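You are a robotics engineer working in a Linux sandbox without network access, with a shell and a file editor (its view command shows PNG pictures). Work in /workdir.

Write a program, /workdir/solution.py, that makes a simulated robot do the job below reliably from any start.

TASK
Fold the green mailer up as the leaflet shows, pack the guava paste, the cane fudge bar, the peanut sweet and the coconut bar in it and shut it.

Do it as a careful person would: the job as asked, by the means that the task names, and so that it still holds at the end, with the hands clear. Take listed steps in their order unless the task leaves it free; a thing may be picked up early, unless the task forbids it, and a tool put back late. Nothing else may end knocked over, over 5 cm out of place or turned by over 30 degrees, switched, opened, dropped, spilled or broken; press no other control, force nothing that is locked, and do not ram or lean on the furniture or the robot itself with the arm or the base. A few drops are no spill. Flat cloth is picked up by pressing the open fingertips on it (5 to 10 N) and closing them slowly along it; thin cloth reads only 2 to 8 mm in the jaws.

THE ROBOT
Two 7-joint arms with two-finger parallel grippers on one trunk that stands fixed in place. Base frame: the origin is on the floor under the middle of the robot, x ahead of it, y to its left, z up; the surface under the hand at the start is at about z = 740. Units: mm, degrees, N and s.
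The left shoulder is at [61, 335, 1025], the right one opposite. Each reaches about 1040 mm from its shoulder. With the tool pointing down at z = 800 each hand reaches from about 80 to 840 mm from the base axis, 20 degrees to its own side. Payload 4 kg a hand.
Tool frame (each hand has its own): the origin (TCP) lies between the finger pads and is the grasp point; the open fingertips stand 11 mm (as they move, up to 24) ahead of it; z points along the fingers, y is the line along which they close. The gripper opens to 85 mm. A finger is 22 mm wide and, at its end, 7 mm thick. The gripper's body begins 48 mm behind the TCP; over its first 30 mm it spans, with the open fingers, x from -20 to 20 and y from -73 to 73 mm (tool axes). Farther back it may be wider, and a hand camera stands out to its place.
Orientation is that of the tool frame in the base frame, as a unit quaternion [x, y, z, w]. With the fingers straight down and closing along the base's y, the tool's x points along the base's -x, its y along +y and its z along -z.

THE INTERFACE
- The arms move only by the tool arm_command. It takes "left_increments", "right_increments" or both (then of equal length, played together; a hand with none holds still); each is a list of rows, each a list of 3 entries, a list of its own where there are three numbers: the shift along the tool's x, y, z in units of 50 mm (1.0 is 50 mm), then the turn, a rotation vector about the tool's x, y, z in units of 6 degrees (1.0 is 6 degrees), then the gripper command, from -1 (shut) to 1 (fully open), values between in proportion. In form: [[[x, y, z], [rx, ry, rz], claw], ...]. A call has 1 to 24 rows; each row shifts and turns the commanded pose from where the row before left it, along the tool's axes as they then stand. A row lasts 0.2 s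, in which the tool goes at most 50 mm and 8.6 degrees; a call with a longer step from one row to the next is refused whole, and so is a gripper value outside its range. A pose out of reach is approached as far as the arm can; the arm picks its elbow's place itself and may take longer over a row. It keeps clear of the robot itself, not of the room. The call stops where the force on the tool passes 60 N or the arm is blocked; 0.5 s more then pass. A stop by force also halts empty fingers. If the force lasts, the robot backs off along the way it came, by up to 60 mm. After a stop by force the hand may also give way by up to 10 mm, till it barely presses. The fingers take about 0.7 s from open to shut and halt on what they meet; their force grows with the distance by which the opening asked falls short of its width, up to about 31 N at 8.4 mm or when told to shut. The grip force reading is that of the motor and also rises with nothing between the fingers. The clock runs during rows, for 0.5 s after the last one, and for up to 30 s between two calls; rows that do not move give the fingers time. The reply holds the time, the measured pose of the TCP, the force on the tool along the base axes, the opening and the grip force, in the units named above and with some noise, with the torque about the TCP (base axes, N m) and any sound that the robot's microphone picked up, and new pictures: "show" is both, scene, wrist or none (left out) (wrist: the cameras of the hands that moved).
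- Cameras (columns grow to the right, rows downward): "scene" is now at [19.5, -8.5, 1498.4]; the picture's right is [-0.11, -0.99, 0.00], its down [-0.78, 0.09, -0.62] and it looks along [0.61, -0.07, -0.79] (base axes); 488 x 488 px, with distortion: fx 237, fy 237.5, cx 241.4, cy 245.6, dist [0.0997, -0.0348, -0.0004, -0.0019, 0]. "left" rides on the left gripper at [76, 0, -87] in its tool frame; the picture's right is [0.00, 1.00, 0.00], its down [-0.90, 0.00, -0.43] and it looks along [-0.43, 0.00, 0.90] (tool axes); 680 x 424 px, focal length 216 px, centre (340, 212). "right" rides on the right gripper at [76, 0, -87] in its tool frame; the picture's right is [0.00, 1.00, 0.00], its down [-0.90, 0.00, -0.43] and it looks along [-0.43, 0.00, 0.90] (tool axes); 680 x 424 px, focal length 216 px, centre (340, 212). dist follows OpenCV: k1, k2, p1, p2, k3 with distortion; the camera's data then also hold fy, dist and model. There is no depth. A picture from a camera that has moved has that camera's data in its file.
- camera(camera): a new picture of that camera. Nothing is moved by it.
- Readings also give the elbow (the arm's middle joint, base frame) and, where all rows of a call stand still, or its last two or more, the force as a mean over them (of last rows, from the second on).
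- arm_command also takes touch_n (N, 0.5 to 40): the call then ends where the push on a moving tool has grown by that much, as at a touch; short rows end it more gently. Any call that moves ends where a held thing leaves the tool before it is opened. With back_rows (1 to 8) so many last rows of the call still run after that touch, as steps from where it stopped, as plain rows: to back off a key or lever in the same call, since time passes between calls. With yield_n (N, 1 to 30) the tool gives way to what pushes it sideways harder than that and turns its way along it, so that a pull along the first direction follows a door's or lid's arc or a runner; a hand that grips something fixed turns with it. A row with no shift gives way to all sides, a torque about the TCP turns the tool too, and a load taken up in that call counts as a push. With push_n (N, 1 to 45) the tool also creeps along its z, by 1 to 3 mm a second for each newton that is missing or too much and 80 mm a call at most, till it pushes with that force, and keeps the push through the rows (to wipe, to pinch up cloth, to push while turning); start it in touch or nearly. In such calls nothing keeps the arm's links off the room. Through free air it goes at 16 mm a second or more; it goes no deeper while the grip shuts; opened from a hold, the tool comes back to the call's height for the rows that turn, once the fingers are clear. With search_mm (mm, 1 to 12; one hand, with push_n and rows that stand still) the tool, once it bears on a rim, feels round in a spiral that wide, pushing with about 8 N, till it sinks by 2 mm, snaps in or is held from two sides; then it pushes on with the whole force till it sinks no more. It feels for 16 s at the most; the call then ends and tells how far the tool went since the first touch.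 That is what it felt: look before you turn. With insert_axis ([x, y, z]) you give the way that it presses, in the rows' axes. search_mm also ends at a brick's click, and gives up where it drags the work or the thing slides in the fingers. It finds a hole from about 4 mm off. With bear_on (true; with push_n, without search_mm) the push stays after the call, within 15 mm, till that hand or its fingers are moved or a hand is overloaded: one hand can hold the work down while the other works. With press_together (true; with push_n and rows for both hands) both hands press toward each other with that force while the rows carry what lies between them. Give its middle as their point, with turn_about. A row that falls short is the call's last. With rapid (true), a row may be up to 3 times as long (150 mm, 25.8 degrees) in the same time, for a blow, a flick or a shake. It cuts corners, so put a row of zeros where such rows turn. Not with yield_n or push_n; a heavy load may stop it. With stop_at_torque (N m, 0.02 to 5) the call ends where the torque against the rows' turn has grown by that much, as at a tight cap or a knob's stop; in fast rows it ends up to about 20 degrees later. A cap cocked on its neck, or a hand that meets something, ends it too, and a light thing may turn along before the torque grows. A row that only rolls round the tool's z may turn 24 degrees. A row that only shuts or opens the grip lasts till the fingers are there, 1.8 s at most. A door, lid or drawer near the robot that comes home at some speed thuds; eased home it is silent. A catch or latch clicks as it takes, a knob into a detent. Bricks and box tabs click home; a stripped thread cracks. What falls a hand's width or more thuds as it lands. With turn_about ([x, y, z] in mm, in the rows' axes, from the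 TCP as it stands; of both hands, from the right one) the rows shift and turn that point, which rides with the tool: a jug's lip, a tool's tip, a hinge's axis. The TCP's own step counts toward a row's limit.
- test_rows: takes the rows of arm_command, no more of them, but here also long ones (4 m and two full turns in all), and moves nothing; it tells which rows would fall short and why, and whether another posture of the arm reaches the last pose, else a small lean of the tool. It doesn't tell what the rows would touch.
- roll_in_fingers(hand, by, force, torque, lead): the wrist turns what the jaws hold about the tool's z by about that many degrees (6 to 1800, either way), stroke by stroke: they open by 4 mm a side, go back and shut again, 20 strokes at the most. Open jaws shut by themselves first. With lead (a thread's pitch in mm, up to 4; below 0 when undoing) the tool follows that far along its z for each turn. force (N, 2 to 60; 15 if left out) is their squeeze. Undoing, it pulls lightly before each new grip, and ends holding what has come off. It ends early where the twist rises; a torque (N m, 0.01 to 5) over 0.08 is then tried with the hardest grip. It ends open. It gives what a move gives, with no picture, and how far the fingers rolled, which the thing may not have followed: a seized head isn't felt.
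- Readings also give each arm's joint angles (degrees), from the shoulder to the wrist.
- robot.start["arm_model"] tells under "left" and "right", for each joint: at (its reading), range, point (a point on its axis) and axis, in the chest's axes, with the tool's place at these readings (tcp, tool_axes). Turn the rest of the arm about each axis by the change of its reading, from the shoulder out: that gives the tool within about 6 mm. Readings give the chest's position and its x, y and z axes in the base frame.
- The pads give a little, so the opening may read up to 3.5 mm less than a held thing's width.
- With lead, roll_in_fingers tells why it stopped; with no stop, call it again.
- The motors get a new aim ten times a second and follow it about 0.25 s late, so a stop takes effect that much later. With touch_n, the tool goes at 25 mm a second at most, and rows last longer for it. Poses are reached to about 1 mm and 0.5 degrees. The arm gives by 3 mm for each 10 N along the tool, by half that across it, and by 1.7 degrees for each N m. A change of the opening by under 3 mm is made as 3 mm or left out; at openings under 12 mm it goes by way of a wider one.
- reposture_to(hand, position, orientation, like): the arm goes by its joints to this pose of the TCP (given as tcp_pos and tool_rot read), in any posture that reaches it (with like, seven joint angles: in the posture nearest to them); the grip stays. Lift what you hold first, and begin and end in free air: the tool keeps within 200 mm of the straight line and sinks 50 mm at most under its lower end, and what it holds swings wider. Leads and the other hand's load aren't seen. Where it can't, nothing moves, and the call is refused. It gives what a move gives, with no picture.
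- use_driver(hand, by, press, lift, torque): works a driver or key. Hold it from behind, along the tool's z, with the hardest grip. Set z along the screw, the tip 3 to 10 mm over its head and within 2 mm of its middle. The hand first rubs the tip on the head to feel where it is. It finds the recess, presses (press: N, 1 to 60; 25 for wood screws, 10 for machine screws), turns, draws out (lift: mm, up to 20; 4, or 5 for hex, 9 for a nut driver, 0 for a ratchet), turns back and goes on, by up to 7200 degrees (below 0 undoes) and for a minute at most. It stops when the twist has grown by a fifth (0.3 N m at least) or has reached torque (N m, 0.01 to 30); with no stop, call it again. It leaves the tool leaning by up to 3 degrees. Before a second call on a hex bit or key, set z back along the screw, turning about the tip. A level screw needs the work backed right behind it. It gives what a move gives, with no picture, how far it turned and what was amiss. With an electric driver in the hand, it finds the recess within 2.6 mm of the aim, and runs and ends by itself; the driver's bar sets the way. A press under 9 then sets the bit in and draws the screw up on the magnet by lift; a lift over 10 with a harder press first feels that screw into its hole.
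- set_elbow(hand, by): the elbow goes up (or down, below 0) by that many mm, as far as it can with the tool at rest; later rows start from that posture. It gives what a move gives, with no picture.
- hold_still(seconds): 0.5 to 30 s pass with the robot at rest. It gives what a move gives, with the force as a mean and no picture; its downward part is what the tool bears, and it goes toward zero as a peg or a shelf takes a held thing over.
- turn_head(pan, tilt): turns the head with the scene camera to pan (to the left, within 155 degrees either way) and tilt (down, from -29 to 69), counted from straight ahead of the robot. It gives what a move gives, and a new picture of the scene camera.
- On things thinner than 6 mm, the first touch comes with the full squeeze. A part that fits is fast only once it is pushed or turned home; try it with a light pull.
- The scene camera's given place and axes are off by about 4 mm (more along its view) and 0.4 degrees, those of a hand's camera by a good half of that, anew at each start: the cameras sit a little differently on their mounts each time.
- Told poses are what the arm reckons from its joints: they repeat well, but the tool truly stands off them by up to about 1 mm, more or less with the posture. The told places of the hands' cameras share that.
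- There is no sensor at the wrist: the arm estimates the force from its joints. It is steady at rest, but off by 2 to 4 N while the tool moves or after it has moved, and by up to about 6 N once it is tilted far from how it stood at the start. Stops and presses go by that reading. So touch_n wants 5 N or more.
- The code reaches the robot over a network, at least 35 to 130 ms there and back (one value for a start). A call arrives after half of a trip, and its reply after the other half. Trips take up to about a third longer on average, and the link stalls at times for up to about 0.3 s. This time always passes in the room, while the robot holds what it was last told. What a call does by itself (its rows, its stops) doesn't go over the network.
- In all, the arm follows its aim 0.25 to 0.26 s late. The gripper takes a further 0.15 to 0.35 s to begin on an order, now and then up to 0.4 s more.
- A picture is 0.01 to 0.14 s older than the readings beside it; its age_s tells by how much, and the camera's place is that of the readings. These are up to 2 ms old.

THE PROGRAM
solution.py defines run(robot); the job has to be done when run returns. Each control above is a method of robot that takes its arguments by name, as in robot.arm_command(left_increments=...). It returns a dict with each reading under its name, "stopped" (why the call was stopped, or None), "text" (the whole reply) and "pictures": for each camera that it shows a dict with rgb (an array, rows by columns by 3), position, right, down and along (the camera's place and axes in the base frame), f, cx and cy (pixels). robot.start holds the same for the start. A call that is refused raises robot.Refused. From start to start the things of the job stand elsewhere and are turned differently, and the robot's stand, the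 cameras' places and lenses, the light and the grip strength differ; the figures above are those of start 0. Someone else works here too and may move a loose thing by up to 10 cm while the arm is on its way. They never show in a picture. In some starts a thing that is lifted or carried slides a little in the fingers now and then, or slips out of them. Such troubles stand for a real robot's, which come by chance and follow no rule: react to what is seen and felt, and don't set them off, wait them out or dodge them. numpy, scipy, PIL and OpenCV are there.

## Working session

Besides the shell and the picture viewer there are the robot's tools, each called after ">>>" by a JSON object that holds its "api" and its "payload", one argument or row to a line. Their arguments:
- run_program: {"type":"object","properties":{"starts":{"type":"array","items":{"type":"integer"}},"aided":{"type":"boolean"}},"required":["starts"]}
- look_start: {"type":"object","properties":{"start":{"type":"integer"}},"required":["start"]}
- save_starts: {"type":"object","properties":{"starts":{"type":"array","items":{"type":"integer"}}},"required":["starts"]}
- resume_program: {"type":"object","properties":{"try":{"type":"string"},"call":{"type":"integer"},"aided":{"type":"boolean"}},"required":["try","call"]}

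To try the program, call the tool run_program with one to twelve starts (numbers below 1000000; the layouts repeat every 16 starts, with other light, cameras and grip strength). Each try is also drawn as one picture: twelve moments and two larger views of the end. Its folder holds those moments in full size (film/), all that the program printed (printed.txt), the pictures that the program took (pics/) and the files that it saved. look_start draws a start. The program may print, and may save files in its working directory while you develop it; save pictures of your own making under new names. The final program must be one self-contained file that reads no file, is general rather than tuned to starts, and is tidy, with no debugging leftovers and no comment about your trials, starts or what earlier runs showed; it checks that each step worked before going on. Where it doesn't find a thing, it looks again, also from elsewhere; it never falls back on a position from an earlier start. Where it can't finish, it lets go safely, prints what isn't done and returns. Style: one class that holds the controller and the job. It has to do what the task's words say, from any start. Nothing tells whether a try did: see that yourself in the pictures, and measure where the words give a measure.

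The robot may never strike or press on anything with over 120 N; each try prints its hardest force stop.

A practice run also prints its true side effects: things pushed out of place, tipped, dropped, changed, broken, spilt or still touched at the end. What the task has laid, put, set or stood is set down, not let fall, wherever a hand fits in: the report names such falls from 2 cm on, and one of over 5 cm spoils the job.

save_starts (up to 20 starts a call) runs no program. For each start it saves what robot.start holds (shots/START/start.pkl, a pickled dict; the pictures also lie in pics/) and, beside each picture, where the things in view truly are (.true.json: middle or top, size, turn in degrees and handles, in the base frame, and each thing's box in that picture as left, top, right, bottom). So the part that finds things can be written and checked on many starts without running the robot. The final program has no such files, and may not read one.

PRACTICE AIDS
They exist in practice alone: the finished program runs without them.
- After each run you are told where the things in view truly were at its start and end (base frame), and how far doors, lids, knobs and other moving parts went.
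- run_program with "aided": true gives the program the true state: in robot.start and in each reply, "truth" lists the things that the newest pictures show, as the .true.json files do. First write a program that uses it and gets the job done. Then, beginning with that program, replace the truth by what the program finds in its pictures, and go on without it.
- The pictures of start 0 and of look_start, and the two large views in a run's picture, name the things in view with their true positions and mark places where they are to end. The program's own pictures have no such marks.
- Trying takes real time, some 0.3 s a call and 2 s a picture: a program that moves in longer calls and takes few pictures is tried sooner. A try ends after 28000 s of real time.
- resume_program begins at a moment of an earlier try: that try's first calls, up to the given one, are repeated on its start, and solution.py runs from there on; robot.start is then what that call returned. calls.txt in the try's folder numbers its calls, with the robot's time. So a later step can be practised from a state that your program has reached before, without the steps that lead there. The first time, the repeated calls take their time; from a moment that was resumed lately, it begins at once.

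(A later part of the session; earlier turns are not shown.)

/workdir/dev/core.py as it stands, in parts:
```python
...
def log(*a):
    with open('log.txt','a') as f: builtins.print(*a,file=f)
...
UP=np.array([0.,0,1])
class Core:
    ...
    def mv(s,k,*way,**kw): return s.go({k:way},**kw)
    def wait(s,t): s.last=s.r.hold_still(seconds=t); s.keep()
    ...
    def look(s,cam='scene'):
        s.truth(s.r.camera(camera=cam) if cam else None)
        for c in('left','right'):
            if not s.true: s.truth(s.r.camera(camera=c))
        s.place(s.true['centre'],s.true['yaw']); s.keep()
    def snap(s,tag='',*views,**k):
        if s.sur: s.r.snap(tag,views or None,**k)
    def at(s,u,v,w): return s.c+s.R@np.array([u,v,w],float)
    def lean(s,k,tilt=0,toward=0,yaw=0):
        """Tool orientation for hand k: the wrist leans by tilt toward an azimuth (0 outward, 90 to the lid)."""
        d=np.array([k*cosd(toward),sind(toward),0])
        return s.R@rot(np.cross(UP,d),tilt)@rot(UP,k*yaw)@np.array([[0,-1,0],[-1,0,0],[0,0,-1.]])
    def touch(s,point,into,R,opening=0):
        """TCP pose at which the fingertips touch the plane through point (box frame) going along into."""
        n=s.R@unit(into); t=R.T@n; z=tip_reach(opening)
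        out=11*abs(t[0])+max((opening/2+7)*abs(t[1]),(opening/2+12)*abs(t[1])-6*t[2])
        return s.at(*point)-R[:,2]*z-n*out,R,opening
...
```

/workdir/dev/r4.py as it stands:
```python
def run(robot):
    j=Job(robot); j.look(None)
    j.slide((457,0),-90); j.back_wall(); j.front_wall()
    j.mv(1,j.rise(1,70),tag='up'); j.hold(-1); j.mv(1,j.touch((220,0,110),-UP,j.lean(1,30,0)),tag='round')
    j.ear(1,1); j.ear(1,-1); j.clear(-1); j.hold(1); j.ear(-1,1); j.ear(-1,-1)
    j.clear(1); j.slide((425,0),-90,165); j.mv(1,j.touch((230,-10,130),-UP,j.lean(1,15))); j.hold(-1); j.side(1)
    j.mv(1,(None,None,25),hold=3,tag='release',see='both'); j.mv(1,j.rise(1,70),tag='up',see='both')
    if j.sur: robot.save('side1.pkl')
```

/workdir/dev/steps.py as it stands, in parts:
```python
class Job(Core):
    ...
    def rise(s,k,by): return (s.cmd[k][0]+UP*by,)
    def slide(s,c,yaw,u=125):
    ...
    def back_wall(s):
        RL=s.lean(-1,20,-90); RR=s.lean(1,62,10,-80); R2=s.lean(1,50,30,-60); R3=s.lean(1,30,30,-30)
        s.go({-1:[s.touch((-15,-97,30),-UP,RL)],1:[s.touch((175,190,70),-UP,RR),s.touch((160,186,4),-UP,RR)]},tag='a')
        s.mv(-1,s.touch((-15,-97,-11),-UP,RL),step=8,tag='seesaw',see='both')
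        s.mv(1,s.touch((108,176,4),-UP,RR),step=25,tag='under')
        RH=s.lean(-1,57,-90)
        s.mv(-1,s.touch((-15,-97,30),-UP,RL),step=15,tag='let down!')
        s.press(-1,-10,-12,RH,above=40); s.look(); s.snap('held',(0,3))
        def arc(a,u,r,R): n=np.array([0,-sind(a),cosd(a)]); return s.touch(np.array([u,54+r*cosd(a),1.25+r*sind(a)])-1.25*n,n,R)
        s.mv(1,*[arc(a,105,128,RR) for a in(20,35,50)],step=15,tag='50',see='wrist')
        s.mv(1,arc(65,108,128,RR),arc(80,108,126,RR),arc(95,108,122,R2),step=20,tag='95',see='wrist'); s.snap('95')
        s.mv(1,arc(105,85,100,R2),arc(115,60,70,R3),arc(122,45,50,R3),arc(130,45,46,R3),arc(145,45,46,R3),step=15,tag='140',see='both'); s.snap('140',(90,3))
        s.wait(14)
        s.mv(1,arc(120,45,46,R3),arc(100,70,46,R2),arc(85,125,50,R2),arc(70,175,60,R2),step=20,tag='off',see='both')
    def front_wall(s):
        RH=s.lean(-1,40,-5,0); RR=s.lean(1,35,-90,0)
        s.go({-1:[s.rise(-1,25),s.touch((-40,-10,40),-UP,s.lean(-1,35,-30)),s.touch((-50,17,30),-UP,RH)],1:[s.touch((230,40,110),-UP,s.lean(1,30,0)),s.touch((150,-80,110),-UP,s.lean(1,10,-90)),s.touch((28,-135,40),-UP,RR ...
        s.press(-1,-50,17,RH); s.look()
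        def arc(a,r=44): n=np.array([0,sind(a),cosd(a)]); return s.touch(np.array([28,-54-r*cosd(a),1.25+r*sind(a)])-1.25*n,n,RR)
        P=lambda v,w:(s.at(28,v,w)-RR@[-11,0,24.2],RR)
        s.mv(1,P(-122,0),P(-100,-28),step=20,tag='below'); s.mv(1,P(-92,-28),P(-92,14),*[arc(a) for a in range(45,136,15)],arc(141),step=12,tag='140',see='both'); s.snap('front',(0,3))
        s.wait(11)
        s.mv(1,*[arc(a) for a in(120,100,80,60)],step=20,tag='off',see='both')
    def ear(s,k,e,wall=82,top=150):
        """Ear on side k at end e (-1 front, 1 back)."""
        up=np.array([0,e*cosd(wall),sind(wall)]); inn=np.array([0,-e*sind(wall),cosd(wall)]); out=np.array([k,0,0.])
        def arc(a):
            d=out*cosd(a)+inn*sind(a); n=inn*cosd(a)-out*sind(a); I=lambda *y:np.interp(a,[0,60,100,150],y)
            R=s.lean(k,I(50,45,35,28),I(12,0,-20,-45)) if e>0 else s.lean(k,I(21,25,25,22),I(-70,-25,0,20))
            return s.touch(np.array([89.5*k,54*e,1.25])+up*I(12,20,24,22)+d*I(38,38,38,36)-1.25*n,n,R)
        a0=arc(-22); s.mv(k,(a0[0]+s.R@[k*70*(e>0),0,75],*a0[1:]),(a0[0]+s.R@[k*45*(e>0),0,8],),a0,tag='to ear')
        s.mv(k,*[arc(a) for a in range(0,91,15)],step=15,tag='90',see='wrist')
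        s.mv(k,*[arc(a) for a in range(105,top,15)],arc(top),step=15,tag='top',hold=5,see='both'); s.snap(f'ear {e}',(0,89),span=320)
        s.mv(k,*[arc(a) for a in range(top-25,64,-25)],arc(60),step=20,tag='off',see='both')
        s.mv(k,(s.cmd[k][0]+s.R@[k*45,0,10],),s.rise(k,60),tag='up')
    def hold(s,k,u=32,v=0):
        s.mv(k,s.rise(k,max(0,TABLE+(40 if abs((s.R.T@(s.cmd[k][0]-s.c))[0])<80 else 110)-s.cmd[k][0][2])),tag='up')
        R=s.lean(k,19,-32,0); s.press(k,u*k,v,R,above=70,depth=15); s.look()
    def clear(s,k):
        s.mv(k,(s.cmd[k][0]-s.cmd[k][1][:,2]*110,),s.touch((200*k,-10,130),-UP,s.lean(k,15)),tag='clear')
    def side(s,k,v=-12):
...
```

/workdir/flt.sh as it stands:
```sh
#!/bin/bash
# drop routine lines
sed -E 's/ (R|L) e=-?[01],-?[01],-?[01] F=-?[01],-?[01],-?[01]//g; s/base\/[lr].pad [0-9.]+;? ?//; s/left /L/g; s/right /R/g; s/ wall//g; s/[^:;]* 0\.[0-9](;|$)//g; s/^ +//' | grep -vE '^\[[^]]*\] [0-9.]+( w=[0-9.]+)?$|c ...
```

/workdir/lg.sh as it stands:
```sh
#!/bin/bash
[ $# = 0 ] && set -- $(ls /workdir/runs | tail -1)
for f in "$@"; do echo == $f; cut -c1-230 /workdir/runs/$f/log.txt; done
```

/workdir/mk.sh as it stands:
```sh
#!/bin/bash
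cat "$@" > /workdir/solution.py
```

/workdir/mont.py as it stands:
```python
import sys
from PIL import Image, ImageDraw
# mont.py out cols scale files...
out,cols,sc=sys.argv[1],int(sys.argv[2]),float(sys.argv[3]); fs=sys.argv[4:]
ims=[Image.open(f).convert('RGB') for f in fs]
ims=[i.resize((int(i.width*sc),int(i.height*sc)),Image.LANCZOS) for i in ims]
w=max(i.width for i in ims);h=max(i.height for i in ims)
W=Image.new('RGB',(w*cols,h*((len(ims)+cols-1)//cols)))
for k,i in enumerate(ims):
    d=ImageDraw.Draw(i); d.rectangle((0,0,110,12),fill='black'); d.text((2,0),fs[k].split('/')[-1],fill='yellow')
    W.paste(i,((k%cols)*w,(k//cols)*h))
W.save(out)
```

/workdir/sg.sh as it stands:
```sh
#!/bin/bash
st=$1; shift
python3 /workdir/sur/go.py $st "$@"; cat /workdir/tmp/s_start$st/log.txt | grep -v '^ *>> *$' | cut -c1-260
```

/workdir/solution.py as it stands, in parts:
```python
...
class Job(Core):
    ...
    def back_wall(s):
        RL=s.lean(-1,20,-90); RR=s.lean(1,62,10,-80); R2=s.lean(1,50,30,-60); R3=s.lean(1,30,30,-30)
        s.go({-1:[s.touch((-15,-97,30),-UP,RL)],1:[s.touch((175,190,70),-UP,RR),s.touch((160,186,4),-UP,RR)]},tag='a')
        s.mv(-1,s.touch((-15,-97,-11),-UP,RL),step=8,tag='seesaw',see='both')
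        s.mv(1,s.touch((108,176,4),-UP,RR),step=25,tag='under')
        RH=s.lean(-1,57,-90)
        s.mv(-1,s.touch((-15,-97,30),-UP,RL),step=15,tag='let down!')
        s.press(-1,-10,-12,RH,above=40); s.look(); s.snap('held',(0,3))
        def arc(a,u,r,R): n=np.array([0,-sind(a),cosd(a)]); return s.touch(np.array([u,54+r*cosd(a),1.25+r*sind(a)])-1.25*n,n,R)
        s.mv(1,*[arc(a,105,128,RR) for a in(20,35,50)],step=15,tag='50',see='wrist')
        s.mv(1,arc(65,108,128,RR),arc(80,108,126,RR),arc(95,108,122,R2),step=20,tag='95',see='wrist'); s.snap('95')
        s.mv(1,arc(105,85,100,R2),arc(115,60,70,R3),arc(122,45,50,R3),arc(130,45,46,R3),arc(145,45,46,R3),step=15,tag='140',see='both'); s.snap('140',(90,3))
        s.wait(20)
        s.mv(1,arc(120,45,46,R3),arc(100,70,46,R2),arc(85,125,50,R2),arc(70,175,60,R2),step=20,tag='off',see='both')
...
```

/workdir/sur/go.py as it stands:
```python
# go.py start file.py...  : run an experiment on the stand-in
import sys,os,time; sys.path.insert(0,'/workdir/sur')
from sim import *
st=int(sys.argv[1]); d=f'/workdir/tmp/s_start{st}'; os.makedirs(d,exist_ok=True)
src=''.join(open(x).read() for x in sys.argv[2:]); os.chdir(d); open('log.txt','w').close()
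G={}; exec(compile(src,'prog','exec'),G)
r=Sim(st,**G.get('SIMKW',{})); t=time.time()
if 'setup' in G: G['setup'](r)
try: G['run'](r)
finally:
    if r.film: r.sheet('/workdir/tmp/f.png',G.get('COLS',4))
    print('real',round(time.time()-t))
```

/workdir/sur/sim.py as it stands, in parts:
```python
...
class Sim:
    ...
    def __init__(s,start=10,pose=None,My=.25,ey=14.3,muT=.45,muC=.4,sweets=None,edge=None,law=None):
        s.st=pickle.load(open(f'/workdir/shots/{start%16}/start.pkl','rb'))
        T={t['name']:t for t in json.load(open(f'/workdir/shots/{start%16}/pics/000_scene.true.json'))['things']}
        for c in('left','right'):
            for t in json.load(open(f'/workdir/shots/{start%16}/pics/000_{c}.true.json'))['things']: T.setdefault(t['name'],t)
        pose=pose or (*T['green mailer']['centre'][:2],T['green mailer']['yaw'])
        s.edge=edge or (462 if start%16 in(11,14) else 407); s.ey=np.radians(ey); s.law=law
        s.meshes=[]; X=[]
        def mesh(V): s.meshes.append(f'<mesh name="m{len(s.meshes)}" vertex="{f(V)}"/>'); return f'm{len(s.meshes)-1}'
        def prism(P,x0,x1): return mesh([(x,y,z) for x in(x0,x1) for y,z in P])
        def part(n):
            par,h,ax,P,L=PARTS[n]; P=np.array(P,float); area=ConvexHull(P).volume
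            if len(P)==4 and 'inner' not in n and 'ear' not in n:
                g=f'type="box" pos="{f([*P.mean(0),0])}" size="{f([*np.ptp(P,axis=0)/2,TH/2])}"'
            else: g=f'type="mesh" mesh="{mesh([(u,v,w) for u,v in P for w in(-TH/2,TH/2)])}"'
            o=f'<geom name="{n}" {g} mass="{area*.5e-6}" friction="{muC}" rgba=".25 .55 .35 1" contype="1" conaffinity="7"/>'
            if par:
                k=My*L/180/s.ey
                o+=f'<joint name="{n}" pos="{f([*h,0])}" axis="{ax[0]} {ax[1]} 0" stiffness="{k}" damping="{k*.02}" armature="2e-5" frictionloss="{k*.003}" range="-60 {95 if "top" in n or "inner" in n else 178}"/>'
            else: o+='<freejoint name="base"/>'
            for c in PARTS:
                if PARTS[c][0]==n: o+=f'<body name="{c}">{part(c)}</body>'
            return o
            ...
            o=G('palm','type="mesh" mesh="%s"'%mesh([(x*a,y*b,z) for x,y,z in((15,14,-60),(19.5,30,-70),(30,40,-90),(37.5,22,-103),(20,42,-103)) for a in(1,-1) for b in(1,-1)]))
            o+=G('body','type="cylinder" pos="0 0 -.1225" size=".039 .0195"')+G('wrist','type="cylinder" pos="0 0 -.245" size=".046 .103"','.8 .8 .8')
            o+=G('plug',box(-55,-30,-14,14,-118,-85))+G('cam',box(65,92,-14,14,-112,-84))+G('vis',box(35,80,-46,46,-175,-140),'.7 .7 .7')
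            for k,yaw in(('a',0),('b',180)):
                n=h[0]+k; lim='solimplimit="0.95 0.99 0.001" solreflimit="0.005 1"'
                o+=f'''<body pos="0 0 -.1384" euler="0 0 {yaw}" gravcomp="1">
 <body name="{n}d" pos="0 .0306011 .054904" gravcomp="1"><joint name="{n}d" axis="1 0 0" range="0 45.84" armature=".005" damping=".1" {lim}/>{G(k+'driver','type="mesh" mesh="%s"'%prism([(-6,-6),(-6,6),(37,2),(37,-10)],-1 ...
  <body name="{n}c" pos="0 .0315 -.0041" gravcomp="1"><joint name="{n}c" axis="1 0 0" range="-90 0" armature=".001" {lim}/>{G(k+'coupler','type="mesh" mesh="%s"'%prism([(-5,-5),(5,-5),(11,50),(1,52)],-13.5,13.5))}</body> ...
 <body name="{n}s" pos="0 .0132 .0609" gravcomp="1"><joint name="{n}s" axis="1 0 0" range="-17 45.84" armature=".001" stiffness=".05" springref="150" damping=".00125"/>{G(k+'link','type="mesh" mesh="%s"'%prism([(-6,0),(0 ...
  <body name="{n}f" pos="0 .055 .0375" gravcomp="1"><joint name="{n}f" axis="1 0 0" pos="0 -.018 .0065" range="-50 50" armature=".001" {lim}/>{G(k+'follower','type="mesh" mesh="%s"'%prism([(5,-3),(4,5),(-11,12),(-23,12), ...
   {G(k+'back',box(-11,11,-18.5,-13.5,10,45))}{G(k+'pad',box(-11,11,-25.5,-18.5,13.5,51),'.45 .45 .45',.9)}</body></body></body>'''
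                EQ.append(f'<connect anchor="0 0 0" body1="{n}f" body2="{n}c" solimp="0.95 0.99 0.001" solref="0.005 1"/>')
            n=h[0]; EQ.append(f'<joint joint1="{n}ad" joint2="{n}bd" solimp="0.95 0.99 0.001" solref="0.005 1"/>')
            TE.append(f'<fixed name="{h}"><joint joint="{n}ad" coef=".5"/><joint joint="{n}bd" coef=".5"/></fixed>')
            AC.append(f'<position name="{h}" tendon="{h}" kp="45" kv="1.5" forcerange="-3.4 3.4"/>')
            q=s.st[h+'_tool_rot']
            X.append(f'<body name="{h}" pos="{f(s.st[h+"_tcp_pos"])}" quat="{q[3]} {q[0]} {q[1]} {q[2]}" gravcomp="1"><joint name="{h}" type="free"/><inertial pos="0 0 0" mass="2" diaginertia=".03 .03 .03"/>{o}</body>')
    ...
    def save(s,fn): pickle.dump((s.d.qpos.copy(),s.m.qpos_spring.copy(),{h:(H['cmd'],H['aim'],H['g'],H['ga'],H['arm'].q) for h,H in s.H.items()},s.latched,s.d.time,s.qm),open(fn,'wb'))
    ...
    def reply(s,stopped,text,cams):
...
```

```bash
cd /workdir; cat > dev/r5.py <<'EOF'
import os,mujoco
WA=float(os.environ.get('WA',80))
SIMKW=dict(pose=(455,0,-89))
def setup(r):
    r.set(front_wall=WA,back_wall=WA)
    for i,n in enumerate(r.hinges): r.qm[i]=1.75*r.d.qpos[r.ha[i]]
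    r.run(.3); r.start=r.reply(None,'',[])
def run(robot):
    j=Job(robot); j.look(None)
    j.mv(1,j.touch((230,-10,130),-UP,j.lean(1,15))); j.hold(-1)
    m,d=robot.m,robot.d; c6=np.zeros(6)
    for i in range(d.ncon):
        c=d.contact[i]; mujoco.mj_contactForce(m,d,i,c6)
        if c6[0]>.3: log(m.geom(c.geom1).name,m.geom(c.geom2).name,np.round(j.R.T@(c.pos*1000-j.c)),round(c6[0],1),c.friction[0])
    robot.filmdt=.3; robot.views=[(0,89),(90,5)]
    j.ear(1,-1)
EOF
./sg.sh 10 dev/core.py dev/steps.py dev/r5.py | ./flt.sh | cut -c1-200
```

```text
real 3
= [455.0, 0.0, 741.2] -89.0 fro=80 bac=79
[hold] 4.9 L e=-2,0,13 F=-5,0,22
= [455.0, -0.1, 741.2] -89.0 fro=80 bac=78
table base [-93. -46.  -0.] 5.6 0.45
table base [ 93. -50.  -0.] 3.0 0.45
table base [-93.  54.  -0.] 3.8 0.45
table base [93. 54. -0.] 1.3 0.45
table Router [ 93. -50.  -0.] 1.9 0.45
table Router [93. 54. -0.] 0.8 0.45
table Louter [-93. -46.  -0.] 3.5 0.45
table Louter [-93.  54.  -0.] 2.4 0.45


>> contacts: r.pad/Rfront ear 2.4; r.back/Rfront ear 2.9; Rfront ear/Router 1.6
= [455.1, -0.4, 741.2] -88.9 fro=90 bac=78 Rfroear=88
[top] 10.6 R e=1,0,0 F=2,1,0
>> contacts: r.back/Rfront ear 2.9; r.pad/Rfront ear 1.8
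= [455.0, -0.2, 741.2] -88.9 fro=77 bac=78 Rfroear=145
>> contacts: r.pad/Rfront ear 1.4; r.back/Rfront ear 1.0; base/l.back 3.1
= [453.9, 2.4, 741.2] -89.0 fro=80 bac=78 Rfroear=77
>> contacts: base/l.back 3.2; 
```

```bash
cd /workdir; python3 - <<'EOF'
s=open('dev/steps.py').read()
s=s.replace("s.rise(k,60),tag='up')\n    def hold","s.rise(k,60),tag='up'); s.look()\n    def hold")
s=s.replace("above=70,depth=15","above=70,depth=17")
open('dev/steps.py','w').write(s)
EOF
./mk.sh dev/core.py dev/steps.py dev/r4.py
```

```text
(no output)
```

>>> {"api": "run_program", "payload": {
  "starts": [10],
  "aided": true
}}

```text
start 10: the program ran to its end; ended at 172 s after 81 calls; force stops 0; side effects: sweet box is still touched; picture: runs/012_start10/film.png
truly, at the start (base frame, mm): green mailer middle [569.0, -45.0, 741.0], turned -87.0 degrees; guava paste middle [524.0, 336.0, 750.0], turned -89.0 degrees; green mailer inside top [573.0, -44.0, 743.0], turned -87.0 degrees; cane fudge bar middle [772.0, 323.0, 750.0], turned -90.0 degrees; peanut sweet middle [505.0, -361.0, 749.0], turned 149.0 degrees; coconut bar middle [772.0, -266.0, 749.0], turned 136.0 degrees; green mailer right front ear middle [494.0, -163.0, 741.0], turned to -0.0 degrees (shut 90.0, open 0.0); green mailer right inner wall middle [580.0, -231.0, 741.0], turned to 0.0 degrees (shut 90.0, open 0.0); green mailer right wall top middle [578.0, -199.0, 741.0], turned to 0.0 degrees (shut 90.0, open 0.0); green mailer right outer wall middle [576.0, -167.0, 741.0], turned to -0.0 degrees (shut 90.0, open 0.0); green mailer left inner wall middle [559.0, 142.0, 741.0], turned to 0.0 degrees (shut 90.0, open 0.0); green mailer right back ear middle [657.0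, -154.0, 741.0], turned to 0.0 degrees (shut 90.0, open 0.0); green mailer front wall middle [487.0, -49.0, 741.0], turned to 0.0 degrees (shut 90.0, open 0.0); green mailer left wall top middle [561.0, 110.0, 741.0], turned to 0.0 degrees (shut 90.0, open 0.0); green mailer left front ear middle [482.0, 64.0, 741.0], turned to -0.0 degrees (shut 90.0, open 0.0); green mailer left outer wall middle [563.0, 78.0, 741.0], turned to -0.0 degrees (shut 90.0, open 0.0)
truly, at the end (base frame, mm): green mailer middle [425.0, -1.0, 741.0], turned -88.0 degrees; guava paste middle [524.0, 336.0, 750.0], turned -89.0 degrees; green mailer inside top [429.0, -1.0, 743.0], turned -88.0 degrees; peanut sweet middle [505.0, -361.0, 749.0], turned 149.0 degrees; coconut bar middle [772.0, -266.0, 749.0], turned 136.0 degrees; green mailer right inner wall middle [429.0, -111.0, 812.0], turned to 62.4 degrees (shut 90.0, open 0.0); green mailer left back ear middle [463.0, 95.0, 775.0], turned to 78.3 degrees (shut 90.0, open 0.0); green mailer left front ear middle [382.0, 93.0, 774.0], turned to 75.7 degrees (shut 90.0, open 0.0); green mailer front wall middle [363.0, -4.0, 769.0], turned to 74.7 degrees (shut 90.0, open 0.0); green mailer back wall middle [489.0, 1.0, 769.0], turned to 70.9 degrees (shut 90.0, open 0.0); green mailer right wall top middle [430.0, -132.0, 790.0], turned to 25.2 degrees (shut 90.0, open 0.0); green mailer right front ear middle [390.0, -98.0, 774.0], turned to 77.3 degrees (shut 90.0, open 0.0); green mailer left outer wall middle [420.0, 121.0, 742.0], turned to 0.0 degrees (shut 90.0, open 0.0); green mailer right outer wall middle [429.0, -113.0, 764.0], turned to 50.8 degrees (shut 90.0, open 0.0); green mailer right back ear middle [470.0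, -96.0, 775.0], turned to 74.7 degrees (shut 90.0, open 0.0); green mailer right lid wing middle [517.0, -101.0, 847.0], turned to 8.3 degrees (shut 90.0, open 0.0)
truly, parts that move: green mailer right front ear turns from 90 (shut) to 0 (open) degrees: -0 at the start, -4.7 to 145.2 on the way, 77.3 at the end; green mailer right inner wall turns from 90 (shut) to 0 (open) degrees: 0 at the start, -5.6 to 110.7 on the way, 62.4 at the end; green mailer right wall top turns from 90 (shut) to 0 (open) degrees: 0 at the start, -1.4 to 54.5 on the way, 25.2 at the end; green mailer right outer wall turns from 90 (shut) to 0 (open) degrees: -0 at the start, -0 to 93.4 on the way, 50.8 at the end; green mailer left inner wall turns from 90 (shut) to 0 (open) degrees: 0 at the start, 0 to 0.3 on the way, 0.1 at the end; green mailer right back ear turns from 90 (shut) to 0 (open) degrees: 0 at the start, -8.5 to 140.7 on the way, 74.7 at the end; green mailer front wall turns from 90 (shut) to 0 (open) degrees: 0 at the start, -2 to 137 on the way, 74.7 at the end; green mailer left wall top turns from 90 (shut) to 0 (open) degrees: 0 at the start, -0.3 to 0.3 on the way, -0.1 at the end
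```

```bash
cd /workdir; ./lg.sh | ./flt.sh | sed 's/, 741.0//; s/ear//g' | awk '/\[press\]/{c++} c>=2' | cut -c1-200; ls runs/012_start10/pics | tail -14 | tr '\n' ' '
```

```text
[press] 143.0 R e=1,-1,8 F=2,-4,16 L e=0,1,8 F=1,-4,17
[slide] 144.2 R e=0,6,8 F=2,6,14 L e=-1,9,8 F=1,7,16
= [432.0, -2.0, 742.0] -90.0 Rbac=75 Lbac=78 Rfro=76 Lfro=76 Rlidwin=8
[slide] 145.0 R e=1,6,8 F=4,5,12 L e=1,8,8 F=2,8,14
= [424.0, -1.0, 742.0] -90.0 Rbac=75 Lbac=78 Rfro=76 Lfro=76 Rlidwin=8
[up] 146.0 R e=1,-1,0 F=0,-0,-3 L e=-0,1,-1 F=2,-1,-1
[] 147.2 R e=1,-2,2 F=-1,-0,-1
[up] 148.0 L e=0,1,1 F=2,-0,-2
[hold] 150.8 L e=-0,2,15 F=-5,-6,33
= [422.0, -1.0] -89.0 Lfro=76 Lbac=78 fro=76 bac=70 Rfro=76 Rbac=75
[below] 153.3 R e=15,-1,15 F=29,-4,40
[90] 157.8 R e=1,0,1 F=-0,3,0
= [425.0, 0.0] -88.0 Rinn=-6 Rtop=2 Lbac=78 Lfro=76 fro=74 bac=70 Rfro=90 Rout=90 Rbac=90 Rlidwin=8
= [425.0, 0.0] -88.0 Rinn=-5 Rtop=3 Lfro=76 fro=74 bac=70 Rfro=90 Rout=90 Rbac=90 Rlidwin=8
[o60] 161.7 R e=-0,-0,2 F=1,1,3 w=48.3
= [425.0, 0.0] -88.0 Rtop=24 Rinn=35 Rfro=100 Rout=93 Lbac=78 Lfro=76 fro=74 bac=70 Rbac=98 Rlidwin=8
[o110] 163.0 R e=0,1,3 F=1,-2,3 w=48.3
= [425.0, 0.0] -88.0 Rtop=54 Rinn=55 Rfro=103 Rout=93 Rbac=105 Lfro=76 fro=75 bac=71 Rlidwin=8
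[o150] 164.6 R e=-4,2,9 F=-4,-2,13 w=30.5
= [425.0, 0.0] -88.0 Rtop=41 Rinn=96 Rout=93 Rfro=99 Rbac=99 Lfro=76 fro=75 bac=70 Rlidwin=8
[close] 166.7 R e=-6,2,16 F=-5,-5,29 w=25.9
= [425.0, -1.0] -88.0 Rtop=37 Rinn=110 Rout=89 Rfro=89 Rbac=89 Lfro=76 fro=75 bac=70 Rlidwin=8
[squeeze] 168.5 R e=-6,2,18 F=-5,-6,33 a=2 w=25.7
= [425.0, -1.0] -88.0 Rtop=37 Rinn=111 Rout=89 Rfro=89 Rbac=89 Lfro=76 fro=75 bac=71 Rlidwin=8
[release] 170.9 R e=-7,4,18 F=-2,1,1 a=2 w=28.1
= [425.0, -1.0] -88.0 Rtop=35 Rinn=108 Rout=89 Rfro=89 Rbac=89 Lfro=76 fro=75 bac=71 Rlidwin=8
[up] 172.4 R e=1,-1,1 F=-0,-1,-2 w=24.0
>> stopped in row 2 (Rhand): the held thing Lthe tool; the commanded pose is now the measured one
= [425.0, -1.0] -88.0 Rinn=62 Lbac=78 Lfro=76 fro=75 bac=71 Rtop=25 Rfro=77 Rout=51 Rbac=75 Rlidwin=8
088_right.json 088_right.png 089_right.json 089_right.png 089_scene.json 089_scene.png 090_right.json 090_right.png 090_scene.json 090_scene.png 091_right.json 091_right.png 091_scene.json 091_scene.png 
```

```bash
cd /workdir; ./lg.sh | ./flt.sh | sed 's/, 741.0//; s/ear//g' | awk '/\[press\]/{c++} c<2' | cut -c1-150 | grep -E '^=|F=.*[0-9]{2}|>>' | head -70; cd runs/012_start10/pics; python3 ../../../mont.py ../../../tmp/m.png 3 0.75 08[4-9]_right.png
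```

```text
== 012_start10
= [569.0, -45.0] -87.0
[press] 4.1 R e=0,-0,8 F=3,-5,15 L e=-1,1,8 F=-0,-3,12
[slide] 6.7 R e=2,6,8 F=3,6,14 L e=1,4,8 F=3,4,13
= [466.0, -3.0] -89.0
[slide] 7.5 R e=0,5,8 F=4,5,14 L e=2,5,8 F=3,5,12
= [457.0, -1.0] -90.0
= [454.0, 0.0, 750.0] -90.0 tilt 11 fro=-2
[hold] 20.6 L e=0,1,17 F=-3,-5,34 a=2
= [454.0, 1.0] -90.0 Rlidwin=12 fro=-2 bac=9 lid=5
= [454.0, 1.0] -90.0 Rlidwin=20 fro=-2 bac=40 lid=8
= [454.0, 0.0] -90.0 Rlidwin=14 fro=-2 bac=86 lid=8
= [454.0, 0.0] -90.0 fro=-2 bac=138 Rbac=-5 Rlidwin=8
= [454.0, 0.0] -90.0 fro=-2 bac=81 Rlidwin=8
[hold] 53.4 L e=1,-0,16 F=-4,-4,35
= [454.0, 0.0] -90.0 Lbac=-1 bac=81 fro=-2
= [454.0, 0.0] -90.0 fro=136 Lbac=-1 Lfro=-3 bac=80 Rfro=-3
= [454.0, 0.0] -90.0 fro=81 Lbac=-1 bac=80 Lfro=-1 Rfro=-1
[hold] 78.6 L e=1,1,15 F=-5,-6,29
= [455.0, 0.0] -90.0 fro=81 bac=80 Lfro=-1 Lbac=-1 Rfro=-1
= [455.0, 0.0] -90.0 Rbac=88 fro=81 bac=80 Rfro=-1 Rlidwin=8 Lfro=-1 Lbac=-1
= [455.0, 0.0] -90.0 Rbac=141 fro=81 bac=72 Rfro=-1 Rlidwin=8 Lfro=-1 Lbac=-1
= [455.0, 0.0] -90.0 Rbac=75 fro=81 bac=72 Rfro=-1 Rlidwin=8 Lfro=-1 Lbac=-1
= [455.0, 0.0] -90.0 Rlidwin=8 fro=81 bac=72 Rbac=75 Lfro=-1 Lbac=-1 Rfro=-1
= [455.0, 0.0] -90.0 Rfro=88 Rbac=75 fro=81 bac=72 Lfro=-1 Lbac=-1
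= [455.0, 0.0] -90.0 Rfro=145 fro=77 bac=72 Lfro=-1 Lbac=-1 Rlidwin=8
= [455.0, 0.0] -90.0 Rfro=77 fro=75 bac=72 Rbac=75 Lfro=-1 Lbac=-1
= [455.0, 0.0] -90.0 fro=75 bac=72 Rfro=77 Lfro=-1 Lbac=-1 Rbac=75
[hold] 113.9 R e=-0,-0,14 F=6,-7,27
= [454.0, 3.0] -90.0 Rfro=76 fro=75 bac=72 Rlidwin=8
= [454.0, 3.0] -90.0 Lbac=89 Rfro=76 Rbac=75 fro=75 bac=77 Lfro=-1
= [454.0, 3.0] -90.0 Lbac=143 Rfro=76 fro=75 Rbac=75 bac=70 Lfro=-1
= [454.0, 3.0] -90.0 Lbac=78 Rfro=76 fro=75 Rbac=75 bac=70 Lfro=-1
= [454.0, 3.0] -90.0 Rfro=76 fro=75 Rbac=75 bac=70 Lbac=78
= [454.0, 3.0] -90.0 Lfro=88 Lbac=78 Rfro=76 fro=80 Rbac=75 bac=70
= [454.0, 3.0] -90.0 Lfro=143 Rfro=76 Lbac=78 fro=77 Rbac=75 bac=70
= [454.0, 3.0] -90.0 Lfro=76 Rfro=76 fro=76 Rbac=75 bac=70 Lbac=78
= [454.0, 3.0] -90.0 Rfro=76 fro=76 Rbac=75 bac=70 Lfro=76 Lbac=78
```

View /workdir/tmp/m.png

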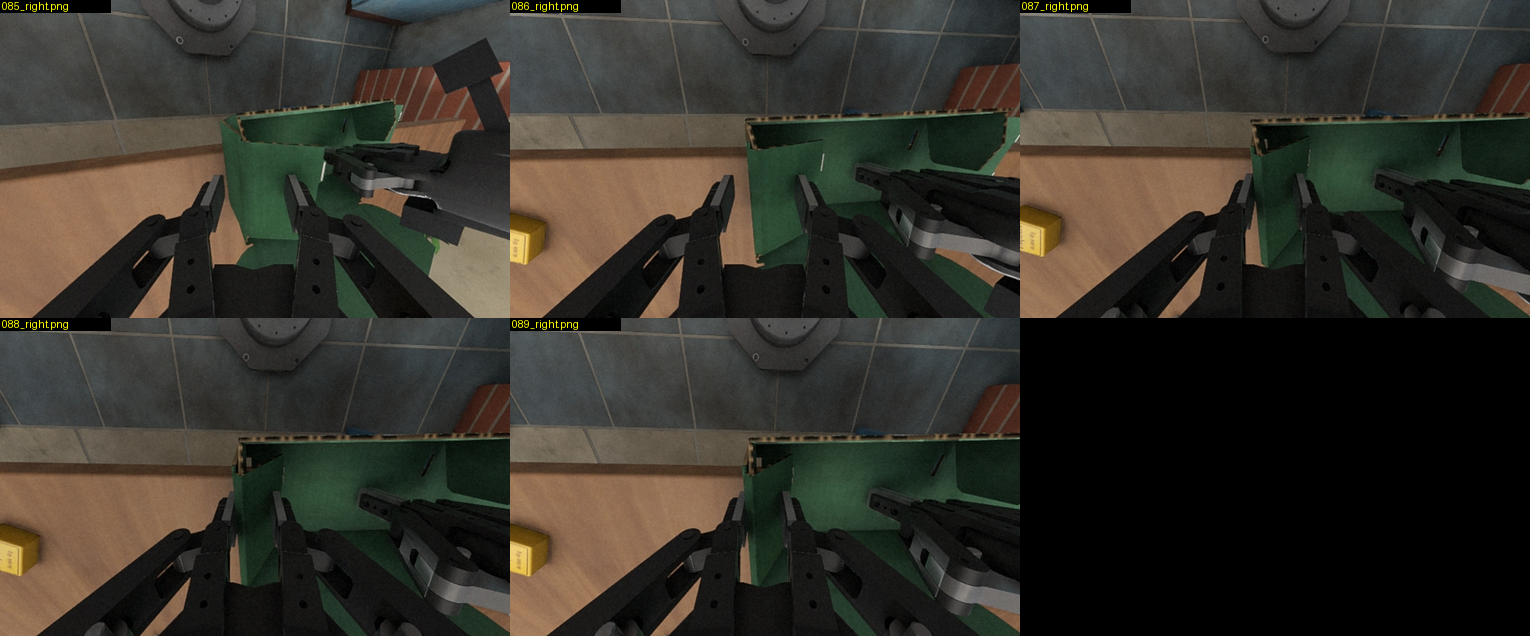

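```bash
cd /workdir/runs/012_start10; tail -14 calls.txt | cut -c1-150; ls film; cd pics; python3 ../../../mont.py ../../../tmp/m.png 3 0.75 08[2-4]_right.png
```

```text
68 148.0 s arm_command
69 149.6 s arm_command
70 150.8 s arm_command
71 150.9 s camera
72 153.3 s arm_command
73 157.8 s arm_command
74 159.4 s arm_command
75 161.7 s arm_command
76 163.0 s arm_command
77 164.6 s arm_command
78 166.7 s arm_command
79 168.5 s arm_command
80 170.9 s arm_command
81 172.4 s arm_command
00_0s.png
01_15s.png
02_29s.png
03_54s.png
04_79s.png
05_90s.png
06_103s.png
07_113s.png
08_126s.png
09_144s.png
10_159s.png
11_172s.png
```

View /workdir/tmp/m.png

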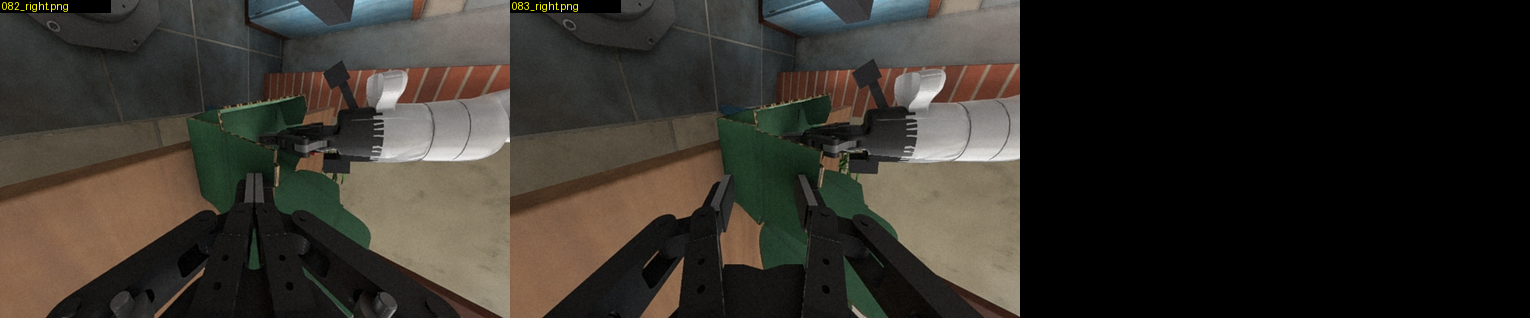

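View /workdir/runs/012_start10/film.png

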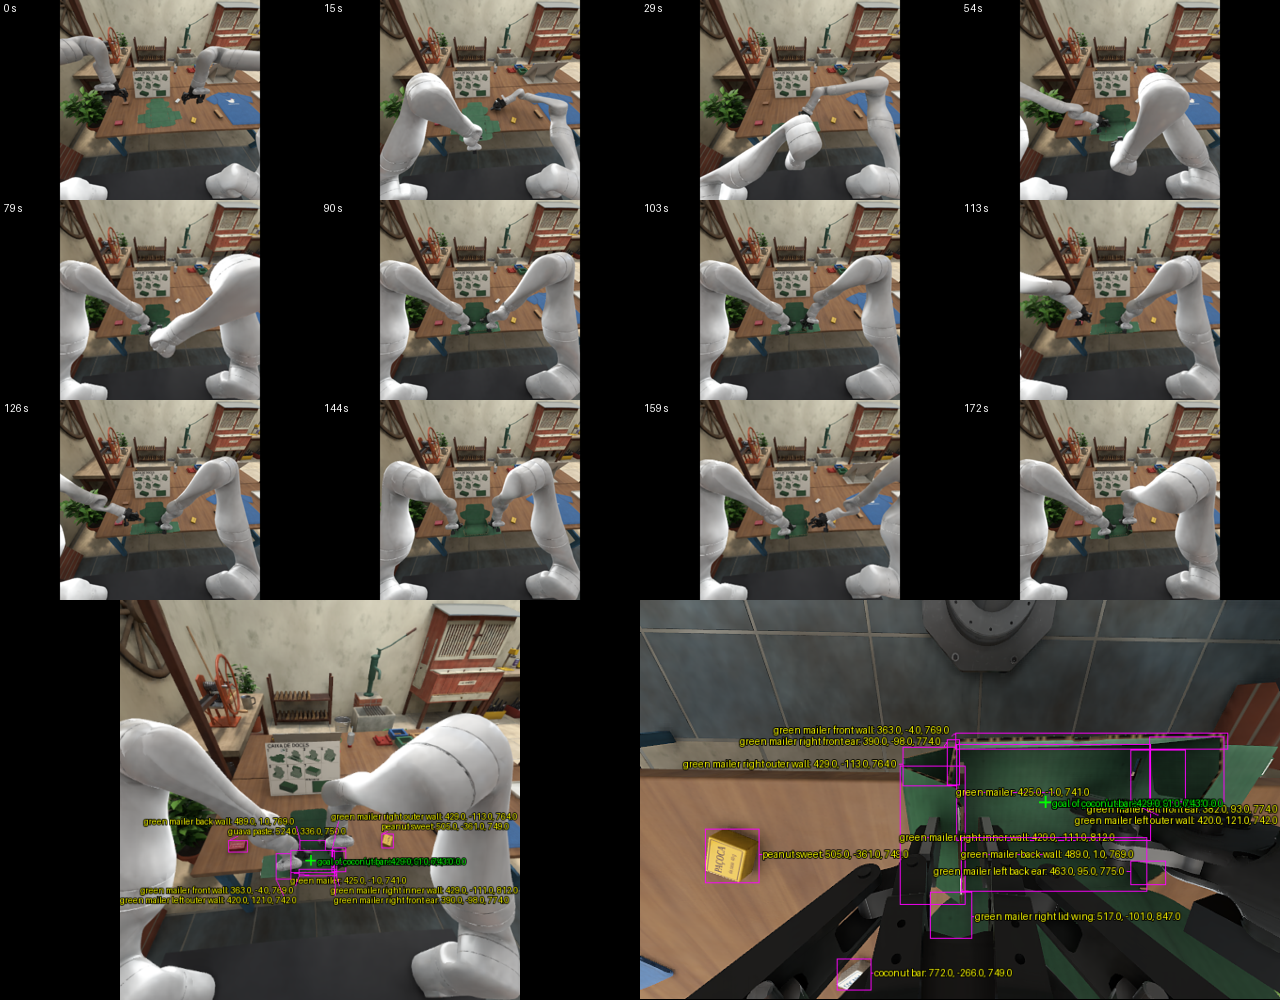

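```bash
cd /workdir; python3 - <<'EOF'
s=open('dev/steps.py').read()
s=s.replace("arc(141),step=12,tag='140',see='both'); s.snap('front',(0,3))\n        s.wait(11)","arc(148),step=12,tag='140',see='both'); s.snap('front',(0,3))\n        s.wait(20)")
s=s.replace("s.wait(14)","s.wait(20)").replace("arc(145,45,46,R3)","arc(150,45,46,R3)")
s=s.replace("wall=82,top=150","wall=88,top=158").replace("up*I(12,20,24,22)","up*I(12,16,16,11)").replace("arc(-22)","arc(-30)")
s=s.replace("    def hold(s","""    def square(s,k):
        R=s.lean(k,20); F=lambda v,w:(s.at(70*k,v,w)-R[:,2]*24,R,0); B=lambda u,v,w:(s.at(u*k,v,w)-R[:,2]*24,R,0)
        s.mv(k,F(-95,90),F(-95,35),tag='to front'); s.mv(k,F(-64,35),step=10,tag='push',see='both'); s.mv(k,F(-90,35),step=10,tag='off',see='wrist')
        s.mv(k,B(175,-70,135),B(175,115,135),B(108,115,135),tag='to back'); s.mv(k,B(108,58,135),step=15,tag='push',see='both'); s.mv(k,B(108,100,135),step=15,tag='off',see='both')
        s.mv(k,B(175,100,135),B(200,0,135),tag='away')
    def hold(s""")
open('dev/steps.py','w').write(s)
s=open('sur/sim.py').read()
s=s.replace('stiffness=".05" springref="150"','stiffness=".2" springref="150"').replace('95 if "top" in n or "inner" in n else 178','110 if "top" in n or "inner" in n else 178').replace('frictionloss="{k*.003}"','frictionloss="{k*.018}"').replace("s.edge=edge or (462 if start%16 in(11,14) else 407)","s.edge=edge or (462 if start%16 in(11,14) else 399)")
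open('sur/sim.py','w').write(s)
EOF
cat > dev/r4.py <<'EOF'
def run(robot):
    j=Job(robot); j.look(None)
    j.slide((452,0),-90); j.back_wall(); j.front_wall()
    j.mv(1,j.rise(1,70),tag='up'); j.hold(-1); j.mv(1,j.touch((220,0,110),-UP,j.lean(1,30,0)),tag='round')
    j.ear(1,1); j.ear(1,-1); j.clear(-1); j.hold(1); j.ear(-1,1); j.ear(-1,-1); j.square(-1)
    j.clear(1); j.slide((415,0),-90,175); j.mv(1,j.touch((230,-10,130),-UP,j.lean(1,15))); j.hold(-1); j.side(1)
    j.mv(1,(None,None,25),hold=3,tag='release',see='both'); j.mv(1,j.rise(1,70),tag='up',see='both')
    if j.sur: robot.save('side1.pkl')
EOF
./sg.sh 10 dev/core.py dev/steps.py dev/r4.py | ./flt.sh | cut -c1-200 > tmp/o.txt; grep -E 'WARN|stop' tmp/o.txt | sort | uniq -c; grep -E '^=' tmp/o.txt | sed -n '10,$p' | sed 's/, 741.[0-9]//; s/ear//g; s/tilt 0.1//' | awk 'NR%3==0'
```

```text
     13 >> WARN Lj5 limit
      1 >> WARN click right
= [450.1, 0.5] -90.2 fro=142 bac=82 Rfro=-2 Lfro=-2
= [451.3, 0.0] -89.9 fro=86 bac=92 Rbac=89
= [451.4, 0.1] -89.9 fro=86 bac=87 Rbac=82
= [451.4, 0.2] -89.8 fro=85 bac=87 Rfro=85 Rbac=82
= [451.0, 1.4] -89.8 fro=86 bac=92 Rfro=78 Rbac=82 Lbac=88
= [451.0, 1.3] -89.9 fro=86 bac=87 Rfro=78 Rbac=82 Lbac=82
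= [451.1, 1.2] -89.9 fro=85 bac=87 Rfro=78 Rbac=82 Lfro=85 Lbac=81
= [451.1, 1.2] -89.9 fro=87 bac=87 Rfro=78 Rbac=82 Lfro=81 Lbac=81
= [413.7, -0.7] -90.0 fro=86 bac=87 Rfro=80 Rbac=82 Lfro=81 Lbac=81 Ltop=-1 Linn=1
= [413.7, -1.1] -89.9 tilt 0.2 fro=85 bac=86 Rfro=88 Rbac=88 Rout=85 Rtop=6 Rinn=5 Lfro=78 Lbac=81
= [413.7, -1.2] -89.9 tilt 0.2 fro=86 bac=86 Rfro=89 Rbac=89 Rout=90 Rtop=112 Rinn=36 Lfro=78 Lbac=81
= [413.7, -1.0] -89.9  fro=86 bac=86 Rfro=89 Rbac=89 Rout=89 Rtop=90 Rinn=90 Lfro=78 Lbac=81
```

```bash
cd /workdir; ./mk.sh dev/core.py dev/steps.py dev/r4.py; cat > rl.sh <<'EOF'
#!/bin/bash
# short log of a real run
/workdir/lg.sh "$@" | /workdir/flt.sh | sed 's/, 74[12].0//; s/ear//g; s/\.0\([], ]\)/\1/g' | cut -c1-170
EOF
chmod +x rl.sh
```

```text
(no output)
```

>>> {"api": "run_program", "payload": {
  "starts": [10],
  "aided": true
}}

```text
start 10: the program ran to its end; ended at 198 s after 88 calls; force stops 0; side effects: sweet box is still touched; picture: runs/013_start10/film.png
truly, at the start (base frame, mm): green mailer middle [569.0, -45.0, 741.0], turned -87.0 degrees; guava paste middle [524.0, 336.0, 750.0], turned -89.0 degrees; green mailer inside top [573.0, -44.0, 743.0], turned -87.0 degrees; cane fudge bar middle [772.0, 323.0, 750.0], turned -90.0 degrees; peanut sweet middle [505.0, -361.0, 749.0], turned 149.0 degrees; coconut bar middle [772.0, -266.0, 749.0], turned 136.0 degrees; green mailer right front ear middle [494.0, -163.0, 741.0], turned to -0.0 degrees (shut 90.0, open 0.0); green mailer right inner wall middle [580.0, -231.0, 741.0], turned to 0.0 degrees (shut 90.0, open 0.0); green mailer right wall top middle [578.0, -199.0, 741.0], turned to 0.0 degrees (shut 90.0, open 0.0); green mailer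 right outer wall middle [576.0, -167.0, 741.0], turned to -0.0 degrees (shut 90.0, open 0.0); green mailer left inner wall middle [559.0, 142.0, 741.0], turned to 0.0 degrees (shut 90.0, open 0.0); green mailer right back ear middle [657.0, -154.0, 741.0], turned to 0.0 degrees (shut 90.0, open 0.0); green mailer front wall middle [487.0, -49.0, 741.0], turned to 0.0 degrees (shut 90.0, open 0.0); green mailer left wall top middle [561.0, 110.0, 741.0], turned to 0.0 degrees (shut 90.0, open 0.0); green mailer left front ear middle [482.0, 64.0, 741.0], turned to -0.0 degrees (shut 90.0, open 0.0); green mailer left outer wall middle [563.0, 78.0, 741.0], turned to -0.0 degrees (shut 90.0, open 0.0)
truly, at the end (base frame, mm): green mailer middle [421.0, 3.0, 741.0], turned -86.0 degrees; guava paste middle [524.0, 336.0, 750.0], turned -89.0 degrees; green mailer inside top [425.0, 3.0, 743.0], turned -86.0 degrees; cane fudge bar middle [772.0, 323.0, 750.0], turned -90.0 degrees; peanut sweet middle [505.0, -361.0, 749.0], turned 149.0 degrees; coconut bar middle [772.0, -266.0, 749.0], turned 136.0 degrees; green mailer right inner wall middle [429.0, -105.0, 809.0], turned to 70.7 degrees (shut 90.0, open 0.0); green mailer left front ear middle [378.0, 93.0, 773.0], turned to 81.1 degrees (shut 90.0, open 0.0); green mailer front wall middle [362.0, -2.0, 770.0], turned to 80.5 degrees (shut 90.0, open 0.0); green mailer left back ear middle [450.0, 100.0, 773.0], turned to 77.2 degrees (shut 90.0, open 0.0); green mailer back wall middle [480.0, 7.0, 770.0], turned to 78.6 degrees (shut 90.0, open 0.0); green mailer right front ear middle [392.0, -93.0, 773.0], turned to 81.3 degrees (shut 90.0, open 0.0); green mailer right wall top middle [430.0, -128.0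, 790.0], turned to 23.5 degrees (shut 90.0, open 0.0); green mailer left outer wall middle [412.0, 125.0, 742.0], turned to 0.0 degrees (shut 90.0, open 0.0); green mailer right outer wall middle [429.0, -109.0, 764.0], turned to 51.1 degrees (shut 90.0, open 0.0); green mailer right back ear middle [464.0, -88.0, 773.0], turned to 81.5 degrees (shut 90.0, open 0.0)
truly, parts that move: green mailer right front ear turns from 90 (shut) to 0 (open) degrees: -0 at the start, -13.2 to 152.8 on the way, 81.3 at the end; green mailer right inner wall turns from 90 (shut) to 0 (open) degrees: 0 at the start, 0 to 123.3 on the way, 70.7 at the end; green mailer right wall top turns from 90 (shut) to 0 (open) degrees: 0 at the start, -0.3 to 49.5 on the way, 23.5 at the end; green mailer right outer wall turns from 90 (shut) to 0 (open) degrees: -0 at the start, -0 to 91 on the way, 51.1 at the end; green mailer left inner wall turns from 90 (shut) to 0 (open) degrees: 0 at the start, 0 to 0.2 on the way, 0.1 at the end; green mailer right back ear turns from 90 (shut) to 0 (open) degrees: 0 at the start, -14.8 to 152.8 on the way, 81.5 at the end; green mailer front wall turns from 90 (shut) to 0 (open) degrees: 0 at the start, -1.9 to 141.2 on the way, 80.5 at the end; green mailer left wall top turns from 90 (shut) to 0 (open) degrees: 0 at the start, -0.2 to 0.3 on the way, -0.1 at the end
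```

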